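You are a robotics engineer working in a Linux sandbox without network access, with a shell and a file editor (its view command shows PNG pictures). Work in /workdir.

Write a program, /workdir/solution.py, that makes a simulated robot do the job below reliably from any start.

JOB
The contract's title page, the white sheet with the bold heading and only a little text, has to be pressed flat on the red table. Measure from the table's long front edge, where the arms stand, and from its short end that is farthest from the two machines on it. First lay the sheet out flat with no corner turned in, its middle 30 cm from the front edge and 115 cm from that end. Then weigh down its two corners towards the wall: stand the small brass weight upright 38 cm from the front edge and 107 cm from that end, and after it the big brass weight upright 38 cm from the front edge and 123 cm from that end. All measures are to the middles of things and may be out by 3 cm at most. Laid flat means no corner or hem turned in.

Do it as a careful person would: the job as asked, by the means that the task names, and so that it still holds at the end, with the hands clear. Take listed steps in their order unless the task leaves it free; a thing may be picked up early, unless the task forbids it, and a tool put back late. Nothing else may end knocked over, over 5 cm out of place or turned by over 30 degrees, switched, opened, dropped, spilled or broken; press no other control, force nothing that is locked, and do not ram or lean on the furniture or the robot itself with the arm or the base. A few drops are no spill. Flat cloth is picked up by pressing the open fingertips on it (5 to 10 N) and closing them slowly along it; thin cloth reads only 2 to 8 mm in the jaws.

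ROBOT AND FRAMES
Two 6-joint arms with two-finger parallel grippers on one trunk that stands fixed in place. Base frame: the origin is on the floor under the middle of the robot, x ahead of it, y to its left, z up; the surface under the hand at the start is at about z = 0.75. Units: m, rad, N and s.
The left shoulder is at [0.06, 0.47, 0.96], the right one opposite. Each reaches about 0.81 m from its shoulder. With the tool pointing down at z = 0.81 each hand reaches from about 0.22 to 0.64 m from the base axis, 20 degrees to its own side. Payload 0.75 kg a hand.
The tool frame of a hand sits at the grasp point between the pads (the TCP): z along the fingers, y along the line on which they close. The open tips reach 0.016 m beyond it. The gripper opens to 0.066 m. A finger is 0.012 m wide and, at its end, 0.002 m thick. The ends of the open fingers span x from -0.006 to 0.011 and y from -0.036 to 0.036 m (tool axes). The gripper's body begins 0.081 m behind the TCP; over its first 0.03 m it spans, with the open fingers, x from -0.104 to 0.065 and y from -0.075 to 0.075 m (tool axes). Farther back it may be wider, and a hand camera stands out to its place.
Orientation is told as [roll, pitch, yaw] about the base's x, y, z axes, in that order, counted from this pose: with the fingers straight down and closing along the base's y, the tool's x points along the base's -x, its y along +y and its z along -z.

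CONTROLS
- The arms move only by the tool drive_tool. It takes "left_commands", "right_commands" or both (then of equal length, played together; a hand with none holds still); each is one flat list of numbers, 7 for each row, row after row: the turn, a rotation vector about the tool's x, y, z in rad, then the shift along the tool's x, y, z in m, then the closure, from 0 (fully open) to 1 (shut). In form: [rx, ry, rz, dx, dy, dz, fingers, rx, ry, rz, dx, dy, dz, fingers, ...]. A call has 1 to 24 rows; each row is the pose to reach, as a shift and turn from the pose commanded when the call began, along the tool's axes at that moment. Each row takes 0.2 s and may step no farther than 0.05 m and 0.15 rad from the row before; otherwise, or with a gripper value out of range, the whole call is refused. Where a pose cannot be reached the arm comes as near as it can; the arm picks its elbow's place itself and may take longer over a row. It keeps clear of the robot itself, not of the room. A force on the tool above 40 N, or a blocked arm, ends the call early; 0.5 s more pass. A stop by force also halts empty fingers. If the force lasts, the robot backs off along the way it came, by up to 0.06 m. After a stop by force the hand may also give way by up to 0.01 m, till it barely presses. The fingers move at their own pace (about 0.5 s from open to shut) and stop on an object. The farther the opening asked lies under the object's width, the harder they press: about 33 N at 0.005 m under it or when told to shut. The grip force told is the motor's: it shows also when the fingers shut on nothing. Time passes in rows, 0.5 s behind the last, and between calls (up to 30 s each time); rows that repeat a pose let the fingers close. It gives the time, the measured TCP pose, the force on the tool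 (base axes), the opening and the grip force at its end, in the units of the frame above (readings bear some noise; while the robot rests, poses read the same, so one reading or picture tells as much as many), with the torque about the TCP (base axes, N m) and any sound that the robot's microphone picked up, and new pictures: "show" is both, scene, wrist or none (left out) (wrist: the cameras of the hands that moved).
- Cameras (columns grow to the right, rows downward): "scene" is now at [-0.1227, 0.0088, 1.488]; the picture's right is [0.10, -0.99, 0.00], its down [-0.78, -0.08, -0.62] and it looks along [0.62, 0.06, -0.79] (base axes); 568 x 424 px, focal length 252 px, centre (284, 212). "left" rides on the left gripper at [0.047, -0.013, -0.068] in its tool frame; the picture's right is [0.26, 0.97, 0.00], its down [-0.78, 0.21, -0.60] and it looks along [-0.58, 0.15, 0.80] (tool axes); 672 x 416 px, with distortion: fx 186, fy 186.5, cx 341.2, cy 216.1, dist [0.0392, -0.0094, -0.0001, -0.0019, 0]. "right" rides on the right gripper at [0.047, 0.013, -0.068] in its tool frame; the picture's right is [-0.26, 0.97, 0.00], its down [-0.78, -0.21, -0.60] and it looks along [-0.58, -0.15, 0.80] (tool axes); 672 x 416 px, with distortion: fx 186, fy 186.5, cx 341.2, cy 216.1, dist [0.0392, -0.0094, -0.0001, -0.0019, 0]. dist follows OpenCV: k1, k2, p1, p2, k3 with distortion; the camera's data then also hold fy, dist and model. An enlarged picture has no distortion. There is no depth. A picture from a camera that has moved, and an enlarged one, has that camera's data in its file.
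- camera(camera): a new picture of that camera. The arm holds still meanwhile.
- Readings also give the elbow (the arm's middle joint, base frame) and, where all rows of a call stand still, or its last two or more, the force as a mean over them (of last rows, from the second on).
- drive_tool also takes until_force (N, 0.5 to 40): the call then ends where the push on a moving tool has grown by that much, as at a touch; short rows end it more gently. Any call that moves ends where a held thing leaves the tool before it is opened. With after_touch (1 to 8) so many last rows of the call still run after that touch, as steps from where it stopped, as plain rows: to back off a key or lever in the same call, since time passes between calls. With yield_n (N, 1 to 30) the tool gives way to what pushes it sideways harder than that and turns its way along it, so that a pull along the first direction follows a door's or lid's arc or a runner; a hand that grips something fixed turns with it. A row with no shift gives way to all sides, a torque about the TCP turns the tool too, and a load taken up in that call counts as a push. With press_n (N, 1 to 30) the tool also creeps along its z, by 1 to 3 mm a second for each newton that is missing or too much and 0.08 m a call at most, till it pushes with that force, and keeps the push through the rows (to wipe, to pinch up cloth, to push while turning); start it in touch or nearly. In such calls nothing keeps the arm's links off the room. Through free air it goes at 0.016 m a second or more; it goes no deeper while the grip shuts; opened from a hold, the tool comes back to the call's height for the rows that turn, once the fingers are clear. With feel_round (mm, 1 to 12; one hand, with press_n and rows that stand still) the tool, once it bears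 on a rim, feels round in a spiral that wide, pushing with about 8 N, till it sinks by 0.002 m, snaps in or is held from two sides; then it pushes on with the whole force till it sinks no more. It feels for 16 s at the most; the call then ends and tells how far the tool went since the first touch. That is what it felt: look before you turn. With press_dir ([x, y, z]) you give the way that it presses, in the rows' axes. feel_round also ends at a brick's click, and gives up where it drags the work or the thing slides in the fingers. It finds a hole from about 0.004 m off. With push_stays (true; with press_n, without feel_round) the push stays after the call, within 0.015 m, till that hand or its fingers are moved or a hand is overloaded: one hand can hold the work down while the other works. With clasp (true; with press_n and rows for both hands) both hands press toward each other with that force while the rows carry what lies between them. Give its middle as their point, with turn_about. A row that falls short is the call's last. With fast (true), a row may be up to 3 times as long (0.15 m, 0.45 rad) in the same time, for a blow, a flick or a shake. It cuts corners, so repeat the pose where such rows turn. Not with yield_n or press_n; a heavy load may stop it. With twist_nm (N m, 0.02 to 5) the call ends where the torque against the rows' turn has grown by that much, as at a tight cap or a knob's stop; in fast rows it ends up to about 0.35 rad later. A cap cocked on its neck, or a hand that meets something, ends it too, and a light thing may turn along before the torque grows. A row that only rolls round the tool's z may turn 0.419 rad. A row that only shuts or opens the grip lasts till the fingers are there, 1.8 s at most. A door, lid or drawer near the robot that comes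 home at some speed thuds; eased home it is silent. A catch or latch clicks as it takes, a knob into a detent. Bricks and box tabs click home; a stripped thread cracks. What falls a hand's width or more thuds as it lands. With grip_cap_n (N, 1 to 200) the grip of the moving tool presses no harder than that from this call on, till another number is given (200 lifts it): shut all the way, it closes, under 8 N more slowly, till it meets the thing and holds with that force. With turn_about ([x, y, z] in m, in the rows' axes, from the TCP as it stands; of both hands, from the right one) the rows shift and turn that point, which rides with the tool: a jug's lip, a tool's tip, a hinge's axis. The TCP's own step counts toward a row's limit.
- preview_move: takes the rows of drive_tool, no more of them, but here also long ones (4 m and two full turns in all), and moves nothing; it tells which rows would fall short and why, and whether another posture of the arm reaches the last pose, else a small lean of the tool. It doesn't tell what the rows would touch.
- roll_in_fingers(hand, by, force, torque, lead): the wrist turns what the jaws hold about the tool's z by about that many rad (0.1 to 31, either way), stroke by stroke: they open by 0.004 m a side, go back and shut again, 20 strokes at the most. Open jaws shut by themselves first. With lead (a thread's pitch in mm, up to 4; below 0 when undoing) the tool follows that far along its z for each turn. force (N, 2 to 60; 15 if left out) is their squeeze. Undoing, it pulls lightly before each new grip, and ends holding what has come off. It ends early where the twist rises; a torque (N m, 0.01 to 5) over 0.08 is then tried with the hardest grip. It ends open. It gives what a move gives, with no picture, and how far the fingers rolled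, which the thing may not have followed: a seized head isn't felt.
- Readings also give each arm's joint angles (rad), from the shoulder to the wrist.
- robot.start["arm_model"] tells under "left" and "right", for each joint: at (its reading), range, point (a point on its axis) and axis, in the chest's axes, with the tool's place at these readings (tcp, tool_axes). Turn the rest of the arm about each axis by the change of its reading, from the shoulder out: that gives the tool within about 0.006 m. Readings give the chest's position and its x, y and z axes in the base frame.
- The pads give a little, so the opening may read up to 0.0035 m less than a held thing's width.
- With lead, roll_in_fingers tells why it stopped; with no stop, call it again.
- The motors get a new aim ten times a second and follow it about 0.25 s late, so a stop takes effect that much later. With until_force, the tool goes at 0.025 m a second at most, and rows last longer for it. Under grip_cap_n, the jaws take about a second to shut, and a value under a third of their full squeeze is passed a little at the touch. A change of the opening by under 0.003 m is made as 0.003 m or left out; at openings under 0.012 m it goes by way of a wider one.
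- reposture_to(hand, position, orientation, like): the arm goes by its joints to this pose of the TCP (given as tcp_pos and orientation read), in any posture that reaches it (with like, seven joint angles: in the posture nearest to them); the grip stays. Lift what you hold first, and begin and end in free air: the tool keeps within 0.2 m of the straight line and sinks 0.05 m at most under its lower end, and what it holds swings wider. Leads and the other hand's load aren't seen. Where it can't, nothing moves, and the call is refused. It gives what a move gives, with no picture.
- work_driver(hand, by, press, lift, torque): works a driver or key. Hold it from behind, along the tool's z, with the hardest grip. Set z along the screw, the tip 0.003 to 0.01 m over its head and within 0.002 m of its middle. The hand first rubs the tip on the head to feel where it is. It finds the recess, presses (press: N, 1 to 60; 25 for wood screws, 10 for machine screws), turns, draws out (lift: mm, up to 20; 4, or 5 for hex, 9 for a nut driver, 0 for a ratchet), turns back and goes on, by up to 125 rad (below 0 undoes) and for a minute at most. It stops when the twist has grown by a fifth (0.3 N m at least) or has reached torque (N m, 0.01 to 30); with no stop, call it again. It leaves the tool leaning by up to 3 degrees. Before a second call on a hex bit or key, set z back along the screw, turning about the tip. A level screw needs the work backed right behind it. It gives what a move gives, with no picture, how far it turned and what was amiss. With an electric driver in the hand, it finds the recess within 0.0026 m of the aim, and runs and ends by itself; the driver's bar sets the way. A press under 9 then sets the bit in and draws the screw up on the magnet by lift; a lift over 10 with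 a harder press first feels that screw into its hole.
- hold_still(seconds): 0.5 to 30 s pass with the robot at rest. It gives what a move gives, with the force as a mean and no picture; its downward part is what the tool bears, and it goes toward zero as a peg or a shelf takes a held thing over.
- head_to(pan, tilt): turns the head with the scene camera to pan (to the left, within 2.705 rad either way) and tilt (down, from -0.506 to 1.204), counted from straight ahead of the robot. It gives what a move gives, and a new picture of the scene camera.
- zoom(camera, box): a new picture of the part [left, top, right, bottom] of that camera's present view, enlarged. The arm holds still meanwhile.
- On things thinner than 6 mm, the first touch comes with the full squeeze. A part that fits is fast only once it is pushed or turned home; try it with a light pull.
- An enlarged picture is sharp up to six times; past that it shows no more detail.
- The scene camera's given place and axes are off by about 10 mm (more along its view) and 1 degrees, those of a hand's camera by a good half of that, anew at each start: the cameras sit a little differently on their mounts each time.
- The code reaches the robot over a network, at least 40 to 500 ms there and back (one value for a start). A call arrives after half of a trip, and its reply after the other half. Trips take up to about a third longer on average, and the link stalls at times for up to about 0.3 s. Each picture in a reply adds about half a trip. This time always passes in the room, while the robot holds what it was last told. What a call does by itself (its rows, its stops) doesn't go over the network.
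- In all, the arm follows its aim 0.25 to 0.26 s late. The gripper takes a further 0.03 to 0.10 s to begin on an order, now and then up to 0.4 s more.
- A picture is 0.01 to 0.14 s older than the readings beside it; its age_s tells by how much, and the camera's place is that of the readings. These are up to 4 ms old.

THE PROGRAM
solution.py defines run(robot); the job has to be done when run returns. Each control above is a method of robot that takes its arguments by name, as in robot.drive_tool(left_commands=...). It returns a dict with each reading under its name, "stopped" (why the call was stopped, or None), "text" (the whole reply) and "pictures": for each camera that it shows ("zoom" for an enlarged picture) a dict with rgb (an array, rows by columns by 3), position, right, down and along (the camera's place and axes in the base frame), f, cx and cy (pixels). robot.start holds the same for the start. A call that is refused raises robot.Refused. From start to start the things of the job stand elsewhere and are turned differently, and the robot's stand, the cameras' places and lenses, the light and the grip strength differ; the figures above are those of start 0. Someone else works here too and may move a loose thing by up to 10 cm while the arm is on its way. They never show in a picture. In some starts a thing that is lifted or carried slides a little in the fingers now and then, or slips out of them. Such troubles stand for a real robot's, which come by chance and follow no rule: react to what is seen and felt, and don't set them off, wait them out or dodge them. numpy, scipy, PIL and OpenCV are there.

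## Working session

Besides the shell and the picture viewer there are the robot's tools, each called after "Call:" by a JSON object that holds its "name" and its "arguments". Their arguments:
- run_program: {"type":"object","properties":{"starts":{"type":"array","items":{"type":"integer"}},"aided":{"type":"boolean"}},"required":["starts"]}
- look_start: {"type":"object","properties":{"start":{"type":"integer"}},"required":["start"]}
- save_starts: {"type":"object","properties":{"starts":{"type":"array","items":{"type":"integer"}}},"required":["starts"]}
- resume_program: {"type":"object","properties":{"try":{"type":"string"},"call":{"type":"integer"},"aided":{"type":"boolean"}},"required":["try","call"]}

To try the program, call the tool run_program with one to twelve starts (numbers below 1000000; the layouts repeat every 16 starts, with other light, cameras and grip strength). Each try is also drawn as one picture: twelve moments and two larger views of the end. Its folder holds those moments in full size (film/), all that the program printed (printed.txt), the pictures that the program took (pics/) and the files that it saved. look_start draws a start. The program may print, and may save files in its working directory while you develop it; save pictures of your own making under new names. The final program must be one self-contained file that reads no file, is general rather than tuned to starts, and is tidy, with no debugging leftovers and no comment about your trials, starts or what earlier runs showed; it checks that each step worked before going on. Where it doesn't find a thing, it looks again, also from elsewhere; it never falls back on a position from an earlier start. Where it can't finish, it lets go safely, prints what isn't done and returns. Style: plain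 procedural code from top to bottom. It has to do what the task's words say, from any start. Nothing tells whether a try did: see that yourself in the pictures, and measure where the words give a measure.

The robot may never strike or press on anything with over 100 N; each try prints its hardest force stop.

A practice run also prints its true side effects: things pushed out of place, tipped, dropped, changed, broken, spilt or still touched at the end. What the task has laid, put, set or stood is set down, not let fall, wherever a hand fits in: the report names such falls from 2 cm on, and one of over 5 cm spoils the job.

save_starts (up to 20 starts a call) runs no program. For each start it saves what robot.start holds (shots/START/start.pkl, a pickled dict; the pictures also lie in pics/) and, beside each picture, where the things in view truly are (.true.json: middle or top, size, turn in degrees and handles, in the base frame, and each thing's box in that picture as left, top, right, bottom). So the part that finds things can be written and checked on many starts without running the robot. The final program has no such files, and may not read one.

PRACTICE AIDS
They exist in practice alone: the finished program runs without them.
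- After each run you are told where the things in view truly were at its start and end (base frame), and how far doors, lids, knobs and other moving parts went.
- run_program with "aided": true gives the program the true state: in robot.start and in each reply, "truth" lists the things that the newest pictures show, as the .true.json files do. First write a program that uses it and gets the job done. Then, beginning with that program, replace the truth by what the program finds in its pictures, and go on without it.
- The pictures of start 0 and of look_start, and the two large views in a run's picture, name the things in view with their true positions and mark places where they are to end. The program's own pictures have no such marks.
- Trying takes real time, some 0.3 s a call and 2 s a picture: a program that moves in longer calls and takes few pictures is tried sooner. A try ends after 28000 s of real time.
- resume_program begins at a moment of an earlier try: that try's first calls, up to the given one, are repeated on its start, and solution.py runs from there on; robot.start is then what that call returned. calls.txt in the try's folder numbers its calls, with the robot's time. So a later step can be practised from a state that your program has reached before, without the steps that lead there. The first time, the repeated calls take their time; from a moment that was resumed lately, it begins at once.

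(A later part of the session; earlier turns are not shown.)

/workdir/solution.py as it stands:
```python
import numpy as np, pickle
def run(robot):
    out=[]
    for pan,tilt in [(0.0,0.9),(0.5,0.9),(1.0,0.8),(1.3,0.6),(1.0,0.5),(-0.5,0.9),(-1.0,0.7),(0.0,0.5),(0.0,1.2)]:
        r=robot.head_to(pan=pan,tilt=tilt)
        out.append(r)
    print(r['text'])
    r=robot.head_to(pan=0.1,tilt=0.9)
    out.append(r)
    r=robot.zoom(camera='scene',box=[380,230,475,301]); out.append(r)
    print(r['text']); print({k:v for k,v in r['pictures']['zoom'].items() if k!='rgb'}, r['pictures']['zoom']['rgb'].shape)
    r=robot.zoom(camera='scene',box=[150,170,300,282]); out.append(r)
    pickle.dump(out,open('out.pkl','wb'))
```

View /workdir/pics/a.png

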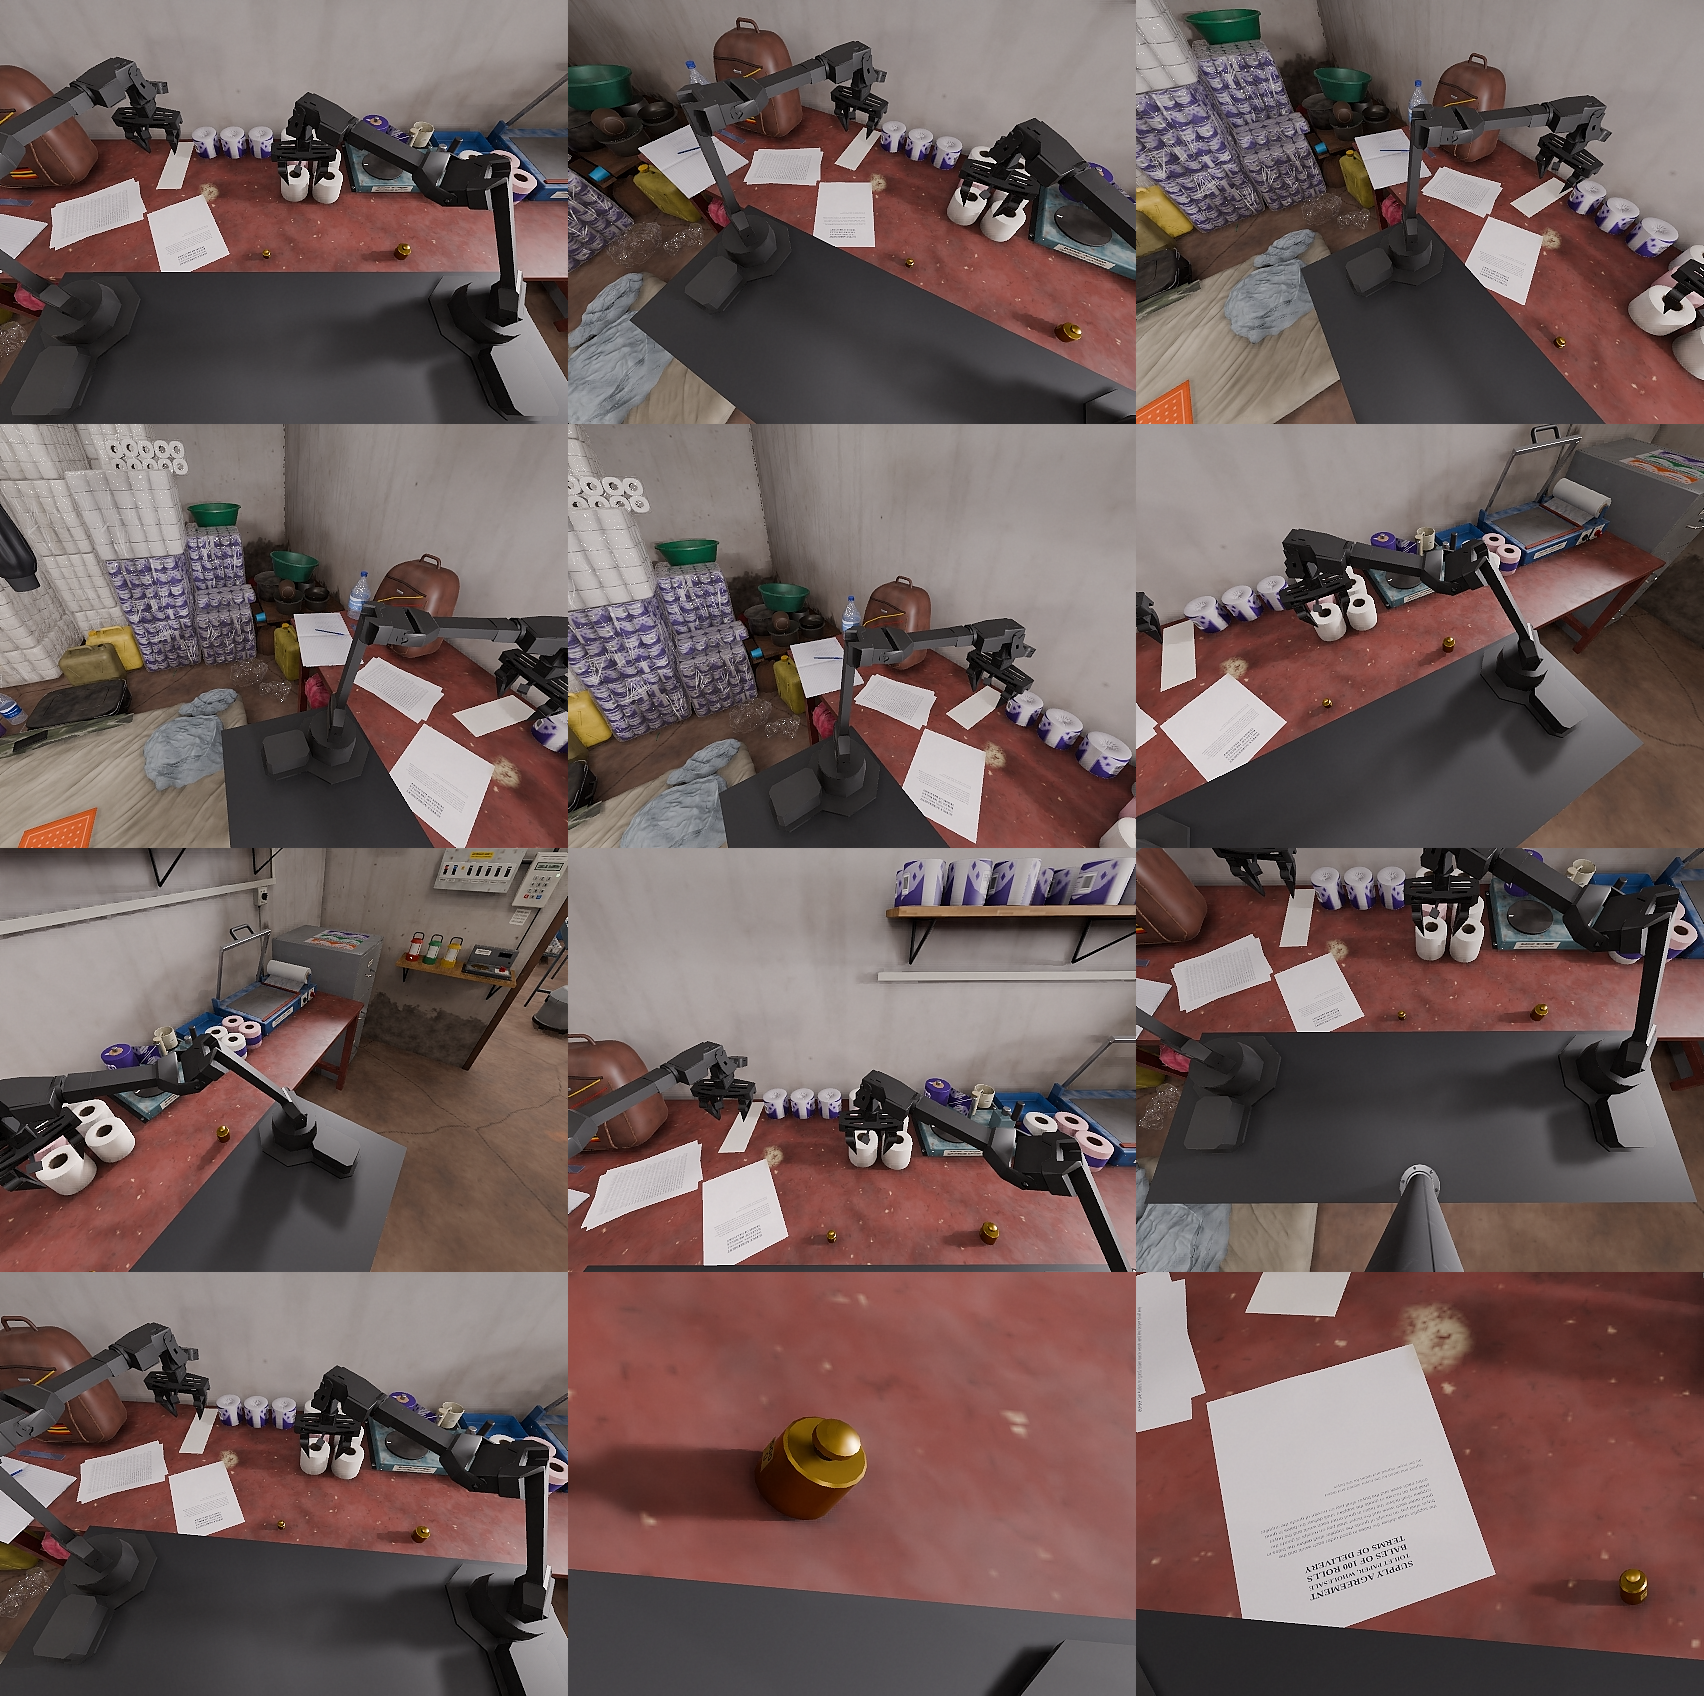

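```bash
cd /workdir; cat > lib0.py <<'E'
import numpy as np, pickle, cv2
from scipy.spatial.transform import Rotation as Rot
R0=np.diag([-1.0,1.0,-1.0])
LOG=[]
class S: last=None; grip={'left':0.0,'right':0.0}
def rec(tag,r):
    LOG.append((tag,r))
    if 'left_tcp_pos' in r: S.last=r
    return r
def dump(): pickle.dump(LOG,open('out.pkl','wb'))
def pose(hand,r=None):
    r=r or S.last
    return np.array(r[hand+'_tcp_pos']),Rot.from_euler('xyz',r[hand+'_orientation']).as_matrix()@R0
def orient(yaw,lean=0.0,roll=0.0):
    return Rot.from_euler('xyz',[roll,-lean,yaw]).as_matrix()@R0
def rows(hand,dp,dR,grip,step=0.03,turn=0.12,hold=0):
    p,R=pose(hand)
    w=Rot.from_matrix(R.T@dR@R).as_rotvec(); d=R.T@np.asarray(dp,float)
    n=int(min(24-hold,max(1,np.ceil(max(np.linalg.norm(d)/step,np.linalg.norm(w)/turn)))))
    out=[]
    for i in list(range(1,n+1))+[n]*hold: out+=[*(w*i/n),*(d*i/n),grip]
    return [float(x) for x in out]
def shift(robot,hand,dp,dR=np.eye(3),grip=None,step=0.03,turn=0.12,hold=0,tag='',**kw):
    if grip is not None: S.grip[hand]=grip
    r=rec(tag,robot.drive_tool(**{hand+'_commands':rows(hand,dp,dR,S.grip[hand],step,turn,hold)},**kw))
    return r
def goto(robot,hand,p,R,**kw):
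    p0,Rn=pose(hand)
    return shift(robot,hand,np.asarray(p)-p0,R@Rn.T,**kw)
def show(tag,hand,r=None):
    r=r or S.last
    print(tag,'t',r['time_s'],r[hand+'_tcp_pos'],r[hand+'_orientation'],'F',r[hand+'_force'],'M',r[hand+'_moment'],'w',r[hand+'_width'],r['stopped'])
def project(pic,P):
    d=np.asarray(P,float)-pic['position']
    z=d@pic['along']
    return np.stack([pic['cx']+pic['f']*(d@pic['right'])/z,pic['cy']+pic['f']*(d@pic['down'])/z],-1)
def zoom_at(robot,pic,P,k,tag=''):
    u,v=project(pic,P); h,w=pic['rgb'].shape[:2]
    u=np.clip(u,w/k/2,w-w/k/2); v=np.clip(v,h/k/2,h-h/k/2)
    return rec(tag,robot.zoom(camera='scene',box=[int(u-w/k/2),int(v-h/k/2),int(u+w/k/2),int(v+h/k/2)]))
E
cat lib0.py > solution.py; cat >> solution.py <<'E'
def run(robot):
    rec('start',robot.start)
    goto(robot,'left',[0.55,0.55,0.93],orient(0.16)); show('l','left')
    goto(robot,'right',[0.42,-0.55,0.98],orient(-0.2)); show('r','right')
    r=rec('h',robot.head_to(pan=1.15,tilt=0.5)); pic=r['pictures']['scene']
    zoom_at(robot,pic,[0.45,1.32,0.75],3)
    zoom_at(robot,pic,[0.45,1.32,0.75],6)
    zoom_at(robot,pic,[0.2,0.9,0.75],4)
    r=rec('h',robot.head_to(pan=-1.1,tilt=0.6)); pic=r['pictures']['scene']
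    zoom_at(robot,pic,[0.2,-1.0,0.75],3)
    r=rec('h',robot.head_to(pan=0.1,tilt=0.9)); pic=r['pictures']['scene']
    zoom_at(robot,pic,[0.4,0.15,0.75],2)
    dump()
E
```

```text
(no output)
```

Call:
{"name": "run_program", "arguments": {"starts": [0]}}

```text
start 0: the program ran to its end; ended at 17 s after 10 calls; force stops 0; side effects: none; picture: runs/004_start0/film.png
truly, at the start (base frame, m): title contract sheet middle [0.36, 0.34, 0.75], its own corners [[0.54, 0.317, 0.75], [0.442, 0.502, 0.75], [0.18, 0.363, 0.75], [0.278, 0.178, 0.75]], 100% lying open; hundred gram weight middle [0.271, 0.056, 0.767], turned -36.0 degrees; half kilo weight middle [0.274, -0.375, 0.779], turned 162.0 degrees; plain toilet roll middle [0.55, -0.04, 0.799], turned -150.0 degrees; plain toilet roll middle [0.54, -0.16, 0.799], turned 0.0 degrees; plain toilet roll middle [0.67, -0.045, 0.799], turned -80.0 degrees; plain toilet roll middle [0.66, -0.17, 0.799], turned 70.0 degrees; tissue strip middle [0.72, 0.465, 0.75], its own corners [[0.572, 0.411, 0.75], [0.872, 0.421, 0.75], [0.868, 0.519, 0.75], [0.568, 0.509, 0.75]], 100% lying open
truly, at the end (base frame, m): title contract sheet middle [0.36, 0.34, 0.75], its own corners [[0.54, 0.317, 0.75], [0.442, 0.502, 0.75], [0.18, 0.363, 0.75], [0.278, 0.178, 0.75]], 100% lying open; hundred gram weight middle [0.271, 0.056, 0.767], turned -36.0 degrees; half kilo weight middle [0.274, -0.375, 0.779], turned 162.0 degrees; roll wrapper crank middle [0.596, -0.575, 0.923], turned to 0.0 degrees (shut 0.0, open 360.0); last contract sheet middle [0.462, 0.69, 0.75], its own corners [[0.455, 0.508, 0.75], [0.631, 0.623, 0.75], [0.469, 0.872, 0.75], [0.293, 0.757, 0.75]], 100% lying open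; middle contract sheet middle [0.456, 0.687, 0.751], its own corners [[0.42, 0.509, 0.751], [0.612, 0.594, 0.751], [0.492, 0.865, 0.75], [0.3, 0.78, 0.75]], 100% lying open; tissue strip middle [0.72, 0.465, 0.75], its own corners [[0.572, 0.411, 0.75], [0.872, 0.421, 0.75], [0.868, 0.519, 0.75], [0.568, 0.509, 0.75]], 100% lying open; banded twin pack middle [0.58, -0.725, 0.799], turned 0.0 degrees; roll wrapper turntable middle [0.64, -0.39, 0.807], turned to 0.0 degrees (shut 0.0, open 360.0); wrapped toilet roll middle [0.8, 0.34, 0.799], turned -40.0 degrees; banded twin pack middle [0.58, -0.84, 0.799], turned 0.0 degrees; rucksack middle [0.685, 0.956, 0.967], turned 4.0 degrees; wrapped toilet roll middle [0.8, 0.22, 0.799], turned -65.0 degrees; plain toilet roll middle [0.54, -0.16, 0.799], turned 0.0 degrees
truly, parts that move: roll wrapper crank turns from 0 (shut) to 360 (open) degrees: 0 at the start, 0 to 0 on the way, 0 at the end; roll wrapper turntable turns from 0 (shut) to 360 (open) degrees: 0 at the start, 0 to 0 on the way, 0 at the end
l t 2.7 [0.5469, 0.5463, 0.9328] [-0.007, 0.007, 0.162] F [-16.3, -3.4, -1.0] M [-0.13, 0.39, 0.03] w 0.066 None
r t 7.2 [0.4159, -0.5474, 0.9778] [0.023, 0.008, -0.197] F [-10.9, 3.5, -1.5] M [0.13, 0.28, -0.01] w 0.066 None
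```

```bash
cd /workdir; cat > sheet.py <<'E'
import sys,glob,cv2,numpy as np
# usage: sheet.py out cols scale files...
out,cols,sc=sys.argv[1],int(sys.argv[2]),float(sys.argv[3])
ims=[]
for f in sys.argv[4:]:
    im=cv2.imread(f); cv2.putText(im,f.split('/')[-3][-8:]+' '+f.split('/')[-1] if f.count('/')>1 else f,(3,12),0,0.45,(0,255,255),1); ims.append(im)
H=max(i.shape[0] for i in ims); W=max(i.shape[1] for i in ims)
ims=[cv2.copyMakeBorder(i,0,H-i.shape[0],0,W-i.shape[1],0) for i in ims]
while len(ims)%cols: ims.append(ims[0]*0)
m=np.vstack([np.hstack(ims[i:i+cols]) for i in range(0,len(ims),cols)])
cv2.imwrite(out,cv2.resize(m,None,fx=sc,fy=sc,interpolation=cv2.INTER_AREA if sc<1 else cv2.INTER_CUBIC))
E
python3 sheet.py pics/a.png 3 1 $(ls runs/004_start0/pics/*.png | tail -8)
```

```text
(no output)
```

View /workdir/pics/a.png

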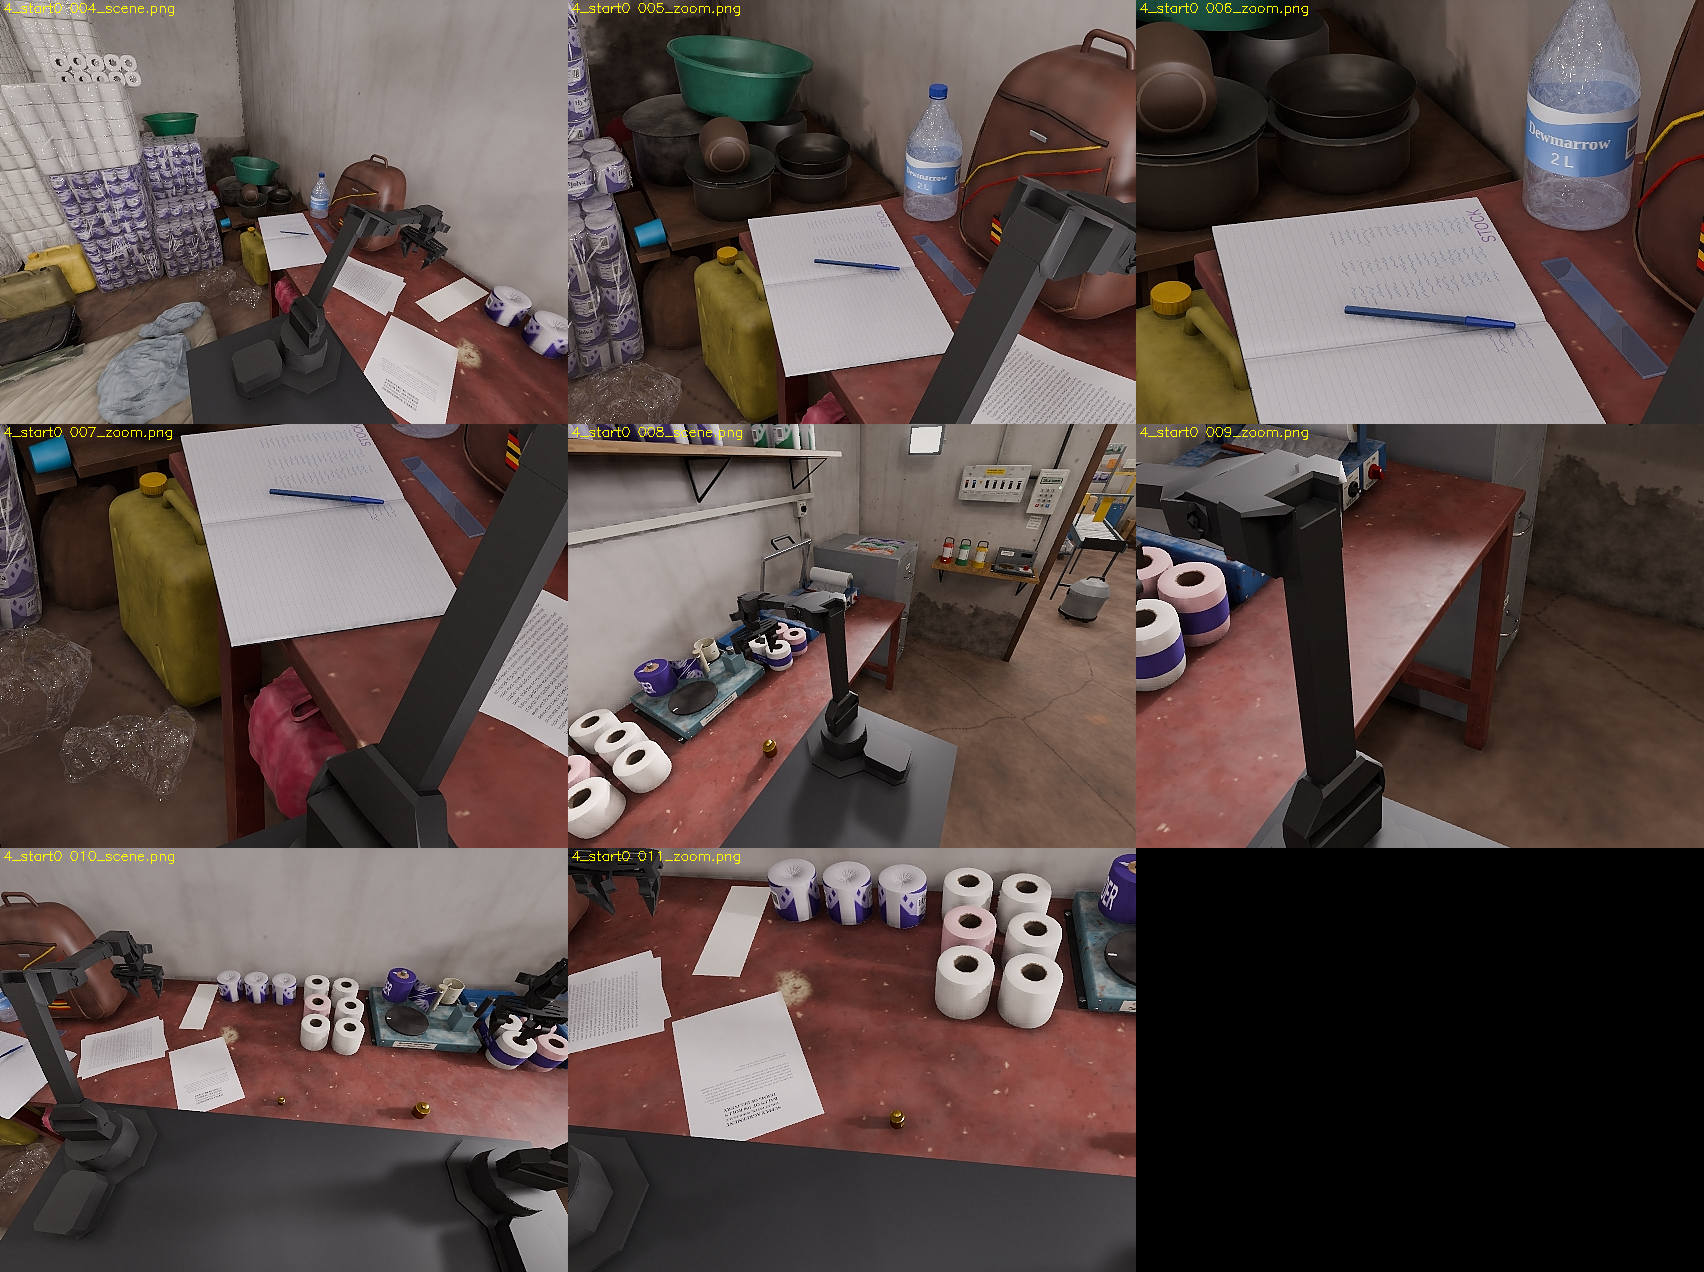

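```bash
cd /workdir; cat lib0.py > solution.py; cat >> solution.py <<'E'
def tr(r):
    for t in r.get('truth',[]) if isinstance(r.get('truth'),list) else r.get('truth',{}).get('things',[]):
        if 'title' in t['name']:
            c=np.array(t['own_corners']); d=c[0]-c[3]
            print('   sheet',t['centre'],'yaw %.1f'%np.degrees(np.arctan2(d[1],d[0])),t['top_z'],t['lies_open'])
def run(robot):
    rec('start',robot.start)
    goto(robot,'right',[0.33,-0.40,1.02],orient(0.2)); show('r','right')
    R=orient(-0.26,0.15)
    goto(robot,'left',[0.38,0.32,0.83],R); show('l','left')
    goto(robot,'left',[0.38,0.32,0.79],R,step=0.01,show='wrist'); show('l','left')
    for i in range(14):
        shift(robot,'left',[0,0,-0.003],hold=2); show('d%d'%i,'left')
    r=rec('c',robot.camera(camera='left'))
    r=rec('c',robot.camera(camera='scene')); tr(r); pic=r['pictures']['scene']
    zoom_at(robot,pic,[0.38,0.32,0.76],5)
    for i in range(4):
        r=shift(robot,'left',[0.03,-0.04,0],Rot.from_euler('z',-0.12).as_matrix(),step=0.006,show='both'); show('m%d'%i,'left'); tr(r)
    r=shift(robot,'left',[0,0,0.08],step=0.008,show='both'); show('up','left'); tr(r)
    dump()
E
```

```text
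(no output)
```

Call:
{"name": "run_program", "arguments": {"starts": [0], "aided": true}}

```text
start 0: the program ran to its end; ended at 45 s after 25 calls; force stops 1, the hardest at 40 N; side effects: none; picture: runs/005_start0/film.png
truly, at the start (base frame, m): title contract sheet middle [0.36, 0.34, 0.75], its own corners [[0.54, 0.317, 0.75], [0.442, 0.502, 0.75], [0.18, 0.363, 0.75], [0.278, 0.178, 0.75]], 100% lying open; hundred gram weight middle [0.271, 0.056, 0.767], turned -36.0 degrees; half kilo weight middle [0.274, -0.375, 0.779], turned 162.0 degrees; plain toilet roll middle [0.55, -0.04, 0.799], turned -150.0 degrees; plain toilet roll middle [0.54, -0.16, 0.799], turned 0.0 degrees; plain toilet roll middle [0.67, -0.045, 0.799], turned -80.0 degrees; plain toilet roll middle [0.66, -0.17, 0.799], turned 70.0 degrees; tissue strip middle [0.72, 0.465, 0.75], its own corners [[0.572, 0.411, 0.75], [0.872, 0.421, 0.75], [0.868, 0.519, 0.75], [0.568, 0.509, 0.75]], 100% lying open
truly, at the end (base frame, m): title contract sheet middle [0.378, 0.31, 0.75], its own corners [[0.56, 0.308, 0.75], [0.441, 0.481, 0.75], [0.196, 0.312, 0.75], [0.315, 0.139, 0.75]], 100% lying open; hundred gram weight middle [0.271, 0.056, 0.767], turned -36.0 degrees; half kilo weight middle [0.274, -0.375, 0.779], turned 162.0 degrees; plain toilet roll middle [0.55, -0.04, 0.799], turned -150.0 degrees; plain toilet roll middle [0.67, -0.045, 0.799], turned -80.0 degrees; wrapped toilet roll middle [0.8, 0.1, 0.799], turned -90.0 degrees; wrapped toilet roll middle [0.8, 0.22, 0.799], turned -65.0 degrees; plain toilet roll middle [0.54, -0.16, 0.799], turned 0.0 degrees; roll wrapper crank middle [0.596, -0.575, 0.923], turned to 0.0 degrees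 (shut 0.0, open 360.0); wrapped toilet roll middle [0.8, 0.34, 0.799], turned -40.0 degrees; plain toilet roll middle [0.8, -0.04, 0.799], turned -10.0 degrees; plain toilet roll middle [0.66, -0.17, 0.799], turned 70.0 degrees; roll wrapper turntable middle [0.64, -0.39, 0.807], turned to 0.0 degrees (shut 0.0, open 360.0); tissue strip middle [0.72, 0.465, 0.75], its own corners [[0.572, 0.411, 0.75], [0.872, 0.421, 0.75], [0.868, 0.519, 0.75], [0.568, 0.509, 0.75]], 100% lying open; plain toilet roll middle [0.79, -0.16, 0.799], turned 140.0 degrees
truly, parts that move: roll wrapper crank turns from 0 (shut) to 360 (open) degrees: 0 at the start, 0 to 0 on the way, 0 at the end; roll wrapper turntable turns from 0 (shut) to 360 (open) degrees: 0 at the start, 0 to 0 on the way, 0 at the end
1 t 10.6 [0.379, 0.3195, 0.7818] [0.0, -0.152, -0.267] F [-0.3, 0.6, 6.2] M [0.17, 0.39, 0.06] w 0.066 None
d2 t 12.0 [0.3792, 0.3198, 0.7791] [0.0, -0.152, -0.267] F [0.1, 0.0, 6.8] M [0.15, 0.39, 0.08] w 0.066 None
d3 t 13.5 [0.3794, 0.3195, 0.7759] [0.0, -0.152, -0.267] F [0.5, 0.4, 6.3] M [0.1, 0.34, 0.08] w 0.066 None
d4 t 14.9 [0.3797, 0.3192, 0.7733] [-0.002, -0.155, -0.265] F [2.4, -0.9, 6.1] M [0.2, 0.39, 0.06] w 0.066 None
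d5 t 16.4 [0.3793, 0.3194, 0.7701] [-0.002, -0.154, -0.267] F [2.6, -1.6, 7.7] M [0.13, 0.37, 0.09] w 0.066 None
d6 t 17.8 [0.3794, 0.3193, 0.7679] [-0.002, -0.155, -0.267] F [0.1, 1.2, 10.5] M [-0.02, 0.46, 0.05] w 0.066 None
d7 t 19.3 [0.3808, 0.3188, 0.7677] [-0.003, -0.162, -0.267] F [-4.1, 2.6, 17.8] M [-0.28, 0.58, -0.02] w 0.0658 None
d8 t 20.7 [0.3822, 0.3179, 0.7675] [-0.005, -0.171, -0.267] F [-4.5, 3.3, 22.4] M [-0.45, 0.65, -0.07] w 0.0658 None
d9 t 22.2 [0.3836, 0.3172, 0.7674] [-0.007, -0.178, -0.267] F [-8.5, 4.5, 27.6] M [-0.51, 0.69, -0.13] w 0.0658 None
d10 t 23.6 [0.3855, 0.3163, 0.7675] [-0.009, -0.188, -0.269] F [-9.2, 5.7, 31.8] M [-0.71, 0.76, -0.15] w 0.0658 None
d11 t 25.1 [0.3867, 0.3154, 0.7673] [-0.01, -0.196, -0.267] F [-12.2, 6.3, 37.9] M [-0.82, 0.81, -0.19] w 0.0658 None
d12 t 26.4 [0.3881, 0.3148, 0.7672] [-0.01, -0.202, -0.267] F [2.4, -0.2, -0.6] M [-0.41, -0.18, -0.03] w 0.066 stopped in row 3 (left hand): the force on the tool passed its limit at 40 N (the readings are from after the stop); the commanded pose is now the measured one
d13 t 27.8 [0.3886, 0.3147, 0.7674] [-0.011, -0.206, -0.267] F [1.0, 0.3, 5.2] M [0.11, 0.4, 0.1] w 0.066 None
   sheet [0.367, 0.334, 0.75] yaw 31.1 0.751 1.0
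m0 t 32.0 [0.4177, 0.276, 0.7677] [-0.009, -0.207, -0.384] F [-9.8, 6.3, 5.4] M [-0.28, -0.25, 0.03] w 0.066 None
   sheet [0.367, 0.333, 0.75] yaw 31.2 0.751 1.0
m1 t 35.0 [0.4473, 0.2368, 0.7674] [-0.007, -0.206, -0.504] F [-11.4, 8.3, 4.6] M [-0.23, -0.25, 0.08] w 0.066 None
   sheet [0.378, 0.31, 0.75] yaw 34.6 0.751 1.0
m2 t 38.0 [0.4772, 0.198, 0.7677] [-0.005, -0.204, -0.632] F [-13.4, 8.8, 4.9] M [-0.16, -0.35, -0.07] w 0.066 None
   sheet [0.378, 0.31, 0.75] yaw 34.6 0.751 1.0
m3 t 41.2 [0.5082, 0.1577, 0.7678] [-0.012, -0.204, -0.745] F [-17.7, 14.2, 8.8] M [-0.19, 0.02, -0.1] w 0.066 None
   sheet [0.378, 0.31, 0.75] yaw 34.6 0.751 1.0
up t 44.4 [0.5028, 0.1595, 0.8207] [-0.021, -0.159, -0.743] F [1.2, 0.3, -8.9] M [-0.29, -0.3, 0.01] w 0.066 None
   sheet [0.378, 0.31, 0.75] yaw 34.6 0.751 1.0
```

```bash
cd /workdir; ls runs/005_start0/pics/*.png | xargs -n1 basename | tr '\n' ' '; head -8 runs/005_start0/printed.txt; python3 sheet.py pics/a.png 3 0.85 $(ls runs/005_start0/pics/*.png | tail -n +4 | head -9)
```

```text
000_left.png 000_right.png 000_scene.png 004_left.png 022_left.png 023_scene.png 024_zoom.png 025_left.png 025_scene.png 026_left.png 026_scene.png 027_left.png 027_scene.png 028_left.png 028_scene.png 029_left.png 029_scene.png r t 3.2 [0.3319, -0.4001, 1.0168] [0.014, 0.009, 0.197] F [13.2, 4.4, 4.1] M [-0.06, 0.02, -0.01] w 0.066 None
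l t 5.7 [0.3842, 0.3198, 0.8381] [-0.004, -0.162, -0.25] F [2.3, -0.5, 6.5] M [0.08, 0.29, 0.11] w 0.066 None
l t 7.5 [0.3801, 0.3195, 0.7892] [-0.002, -0.157, -0.267] F [2.8, -0.2, 6.4] M [0.13, 0.38, 0.03] w 0.066 None
d0 t 9.1 [0.3794, 0.3196, 0.7853] [0.0, -0.154, -0.267] F [0.5, 0.0, 6.6] M [0.17, 0.36, 0.04] w 0.066 None
d1 t 10.6 [0.379, 0.3195, 0.7818] [0.0, -0.152, -0.267] F [-0.3, 0.6, 6.2] M [0.17, 0.39, 0.06] w 0.066 None
d2 t 12.0 [0.3792, 0.3198, 0.7791] [0.0, -0.152, -0.267] F [0.1, 0.0, 6.8] M [0.15, 0.39, 0.08] w 0.066 None
d3 t 13.5 [0.3794, 0.3195, 0.7759] [0.0, -0.152, -0.267] F [0.5, 0.4, 6.3] M [0.1, 0.34, 0.08] w 0.066 None
d4 t 14.9 [0.3797, 0.3192, 0.7733] [-0.002, -0.155, -0.265] F [2.4, -0.9, 6.1] M [0.2, 0.39, 0.06] w 0.066 None
```

View /workdir/pics/a.png

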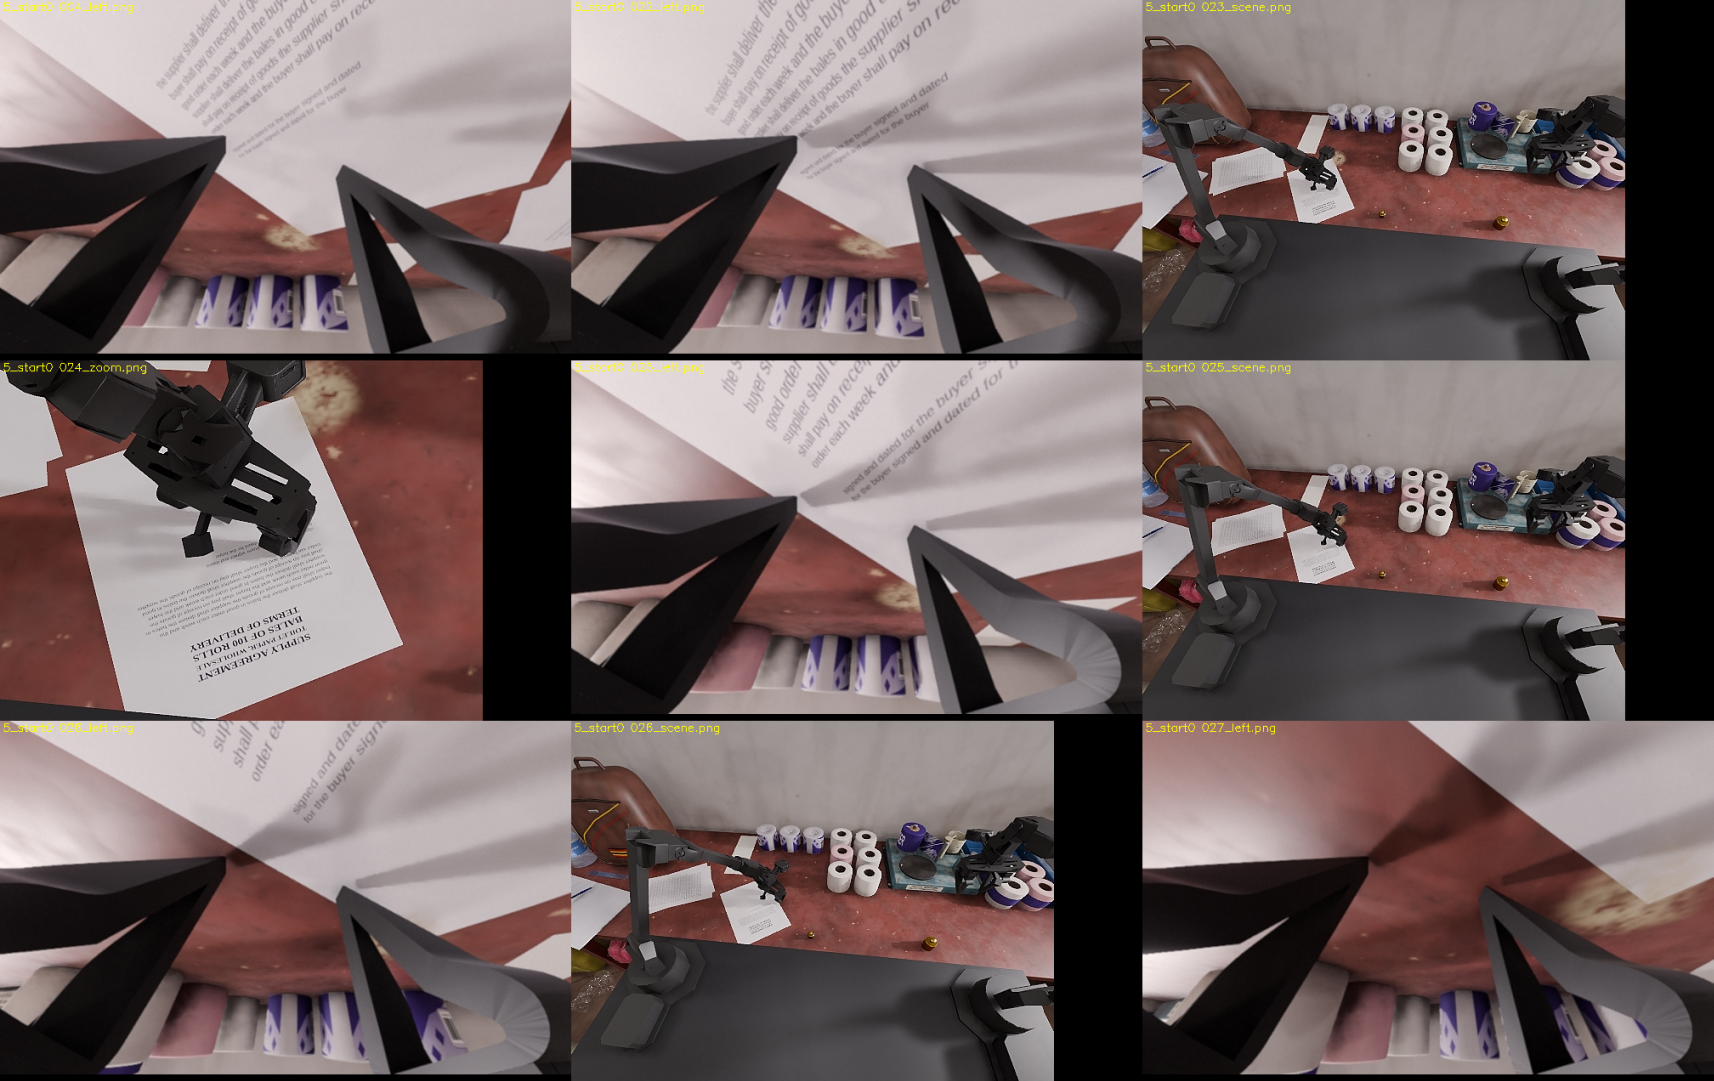

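```bash
cd /workdir; cat >> lib0.py <<'E'
def tr(r):
    for t in r.get('truth',[]) if isinstance(r.get('truth'),list) else r.get('truth',{}).get('things',[]):
        if 'title' in t['name']:
            c=np.array(t['own_corners']); d=c[0]-c[3]
            print('   sheet',t['centre'],'yaw %.1f'%np.degrees(np.arctan2(d[1],d[0])),t['top_z'],t['lies_open'])
E
cat lib0.py > solution.py; cat >> solution.py <<'E'
def run(robot):
    rec('start',robot.start)
    goto(robot,'right',[0.33,-0.40,1.02],orient(0.2))
    R=orient(-0.26,0.05)
    goto(robot,'left',[0.37,0.33,0.83],R,grip=0.9); show('l','left')
    goto(robot,'left',[0.37,0.33,0.785],R,step=0.01); show('l','left')
    shift(robot,'left',[0,0,0],hold=12,press_n=8,show='wrist'); show('press','left'); print(S.last['text'][-200:])
    for i in range(4):
        r=shift(robot,'left',[0.03,-0.04,0],Rot.from_euler('z',-0.12).as_matrix(),step=0.006,show='both',press_n=8); show('m%d'%i,'left'); tr(r)
    r=shift(robot,'left',[0,0,0.08],step=0.008,show='both'); show('up','left'); tr(r)
    dump()
E
```

```text
(no output)
```

Call:
{"name": "run_program", "arguments": {"starts": [0], "aided": true}}

```text
start 0: the program ran to its end; ended at 27 s after 9 calls; force stops 0; side effects: none; picture: runs/006_start0/film.png
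truly, at the start (base frame, m): title contract sheet middle [0.36, 0.34, 0.75], its own corners [[0.54, 0.317, 0.75], [0.442, 0.502, 0.75], [0.18, 0.363, 0.75], [0.278, 0.178, 0.75]], 100% lying open; hundred gram weight middle [0.271, 0.056, 0.767], turned -36.0 degrees; half kilo weight middle [0.274, -0.375, 0.779], turned 162.0 degrees; plain toilet roll middle [0.55, -0.04, 0.799], turned -150.0 degrees; plain toilet roll middle [0.54, -0.16, 0.799], turned 0.0 degrees; plain toilet roll middle [0.67, -0.045, 0.799], turned -80.0 degrees; plain toilet roll middle [0.66, -0.17, 0.799], turned 70.0 degrees; tissue strip middle [0.72, 0.465, 0.75], its own corners [[0.572, 0.411, 0.75], [0.872, 0.421, 0.75], [0.868, 0.519, 0.75], [0.568, 0.509, 0.75]], 100% lying open
truly, at the end (base frame, m): title contract sheet middle [0.477, 0.189, 0.75], its own corners [[0.642, 0.113, 0.75], [0.603, 0.32, 0.75], [0.311, 0.266, 0.75], [0.35, 0.059, 0.75]], 100% lying open; hundred gram weight middle [0.271, 0.056, 0.767], turned -36.0 degrees; half kilo weight middle [0.274, -0.375, 0.779], turned 162.0 degrees; plain toilet roll middle [0.55, -0.04, 0.799], turned -150.0 degrees; plain toilet roll middle [0.67, -0.045, 0.799], turned -80.0 degrees; wrapped toilet roll middle [0.8, 0.22, 0.799], turned -65.0 degrees; wrapped toilet roll middle [0.8, 0.1, 0.799], turned -90.0 degrees; roll wrapper crank middle [0.596, -0.575, 0.923], turned to 0.0 degrees (shut 0.0, open 360.0); plain toilet roll middle [0.54, -0.16, 0.799], turned 0.0 degrees; wrapped toilet roll middle [0.8, 0.34, 0.799], turned -40.0 degrees; roll wrapper turntable middle [0.64, -0.39, 0.807], turned to 0.0 degrees (shut 0.0, open 360.0); plain toilet roll middle [0.8, -0.04, 0.799], turned -10.0 degrees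; plain toilet roll middle [0.66, -0.17, 0.799], turned 70.0 degrees; tissue strip middle [0.72, 0.465, 0.75], its own corners [[0.572, 0.411, 0.75], [0.872, 0.421, 0.75], [0.868, 0.519, 0.75], [0.568, 0.509, 0.75]], 100% lying open; plain toilet roll middle [0.79, -0.16, 0.799], turned 140.0 degrees
truly, parts that move: roll wrapper crank turns from 0 (shut) to 360 (open) degrees: 0 at the start, 0 to 0 on the way, 0 at the end; roll wrapper turntable turns from 0 (shut) to 360 (open) degrees: 0 at the start, 0 to 0 on the way, 0 at the end
l t 5.6 [0.3741, 0.3297, 0.8376] [-0.002, -0.063, -0.248] F [2.2, -0.5, 6.3] M [0.12, 0.28, 0.07] w 0.0073 None
l t 7.6 [0.3696, 0.3301, 0.7848] [-0.002, -0.056, -0.265] F [2.0, 0.1, 6.2] M [0.18, 0.36, -0.03] w 0.0073 None
press t 11.1 [0.3718, 0.3288, 0.7675] [-0.003, -0.065, -0.267] F [-3.2, 2.5, 14.3] M [-0.03, 0.17, 0.06] w 0.007 None
allow a turn about the tool's z of: [3.142, -2.793]
chest position: [-0.0004, -0.0, 0.9601]
chest axes: [[1.0, 0.0, 0.0002], [0.0, 1.0, 0.0001], [-0.0002, -0.0001, 1.0]]
head pan, tilt: [0.105, 0.902]
m0 t 13.9 [0.4007, 0.292, 0.7674] [-0.001, -0.058, -0.386] F [-10.4, 8.1, 13.4] M [-0.09, -0.18, -0.02] w 0.007 None
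   sheet [0.392, 0.303, 0.75] yaw 23.6 0.751 1.0
m1 t 16.9 [0.4309, 0.2512, 0.7674] [0.002, -0.059, -0.508] F [-11.0, 9.0, 12.9] M [-0.18, -0.18, 0.05] w 0.007 None
   sheet [0.423, 0.263, 0.75] yaw 18.1 0.751 1.0
m2 t 19.9 [0.4615, 0.2111, 0.7673] [-0.004, -0.059, -0.623] F [-13.7, 8.6, 13.2] M [-0.08, -0.26, -0.05] w 0.007 None
   sheet [0.455, 0.223, 0.75] yaw 13.7 0.751 1.0
m3 t 22.9 [0.4917, 0.1707, 0.7674] [0.0, -0.061, -0.747] F [-14.0, 11.1, 12.5] M [-0.11, -0.3, -0.09] w 0.007 None
   sheet [0.486, 0.183, 0.75] yaw 11.5 0.751 1.0
up t 26.1 [0.4832, 0.174, 0.8124] [-0.012, 0.002, -0.75] F [0.8, -0.7, -8.8] M [-0.18, -0.35, -0.03] w 0.0073 None
   sheet [0.477, 0.189, 0.75] yaw 10.5 0.751 1.0
```

```bash
cd /workdir; cat lib0.py > solution.py; cat >> solution.py <<'E'
def mom(tag):
    p,R=pose('left'); M=np.array(S.last['left_moment']); F=np.array(S.last['left_force'])
    print(tag,S.last['left_tcp_pos'],S.last['left_orientation'],'Ft',np.round(R.T@F,1),'Mt',np.round(R.T@M,2),S.last['left_width'])
def run(robot):
    rec('start',robot.start)
    goto(robot,'right',[0.33,-0.40,1.02],orient(0.2))
    R=orient(-0.26,0.05,0.04)
    goto(robot,'left',[0.37,0.33,0.83],R,grip=0.0)
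    goto(robot,'left',[0.37,0.33,0.785],R,step=0.01); mom('l')
    shift(robot,'left',[0,0,0],hold=12,press_n=8); mom('press')
    ax=np.array([np.cos(-0.26),np.sin(-0.26),0])
    for i in range(10):
        shift(robot,'left',[0,0,0],Rot.from_rotvec(-0.02*ax).as_matrix(),hold=3,press_n=8); mom('r%d'%i)
    for i in range(10):
        shift(robot,'left',[0,0,0],Rot.from_rotvec(0.02*ax).as_matrix(),hold=3,press_n=8); mom('b%d'%i)
    tr(robot.camera(camera='scene'))
    dump()
E
```

```text
(no output)
```

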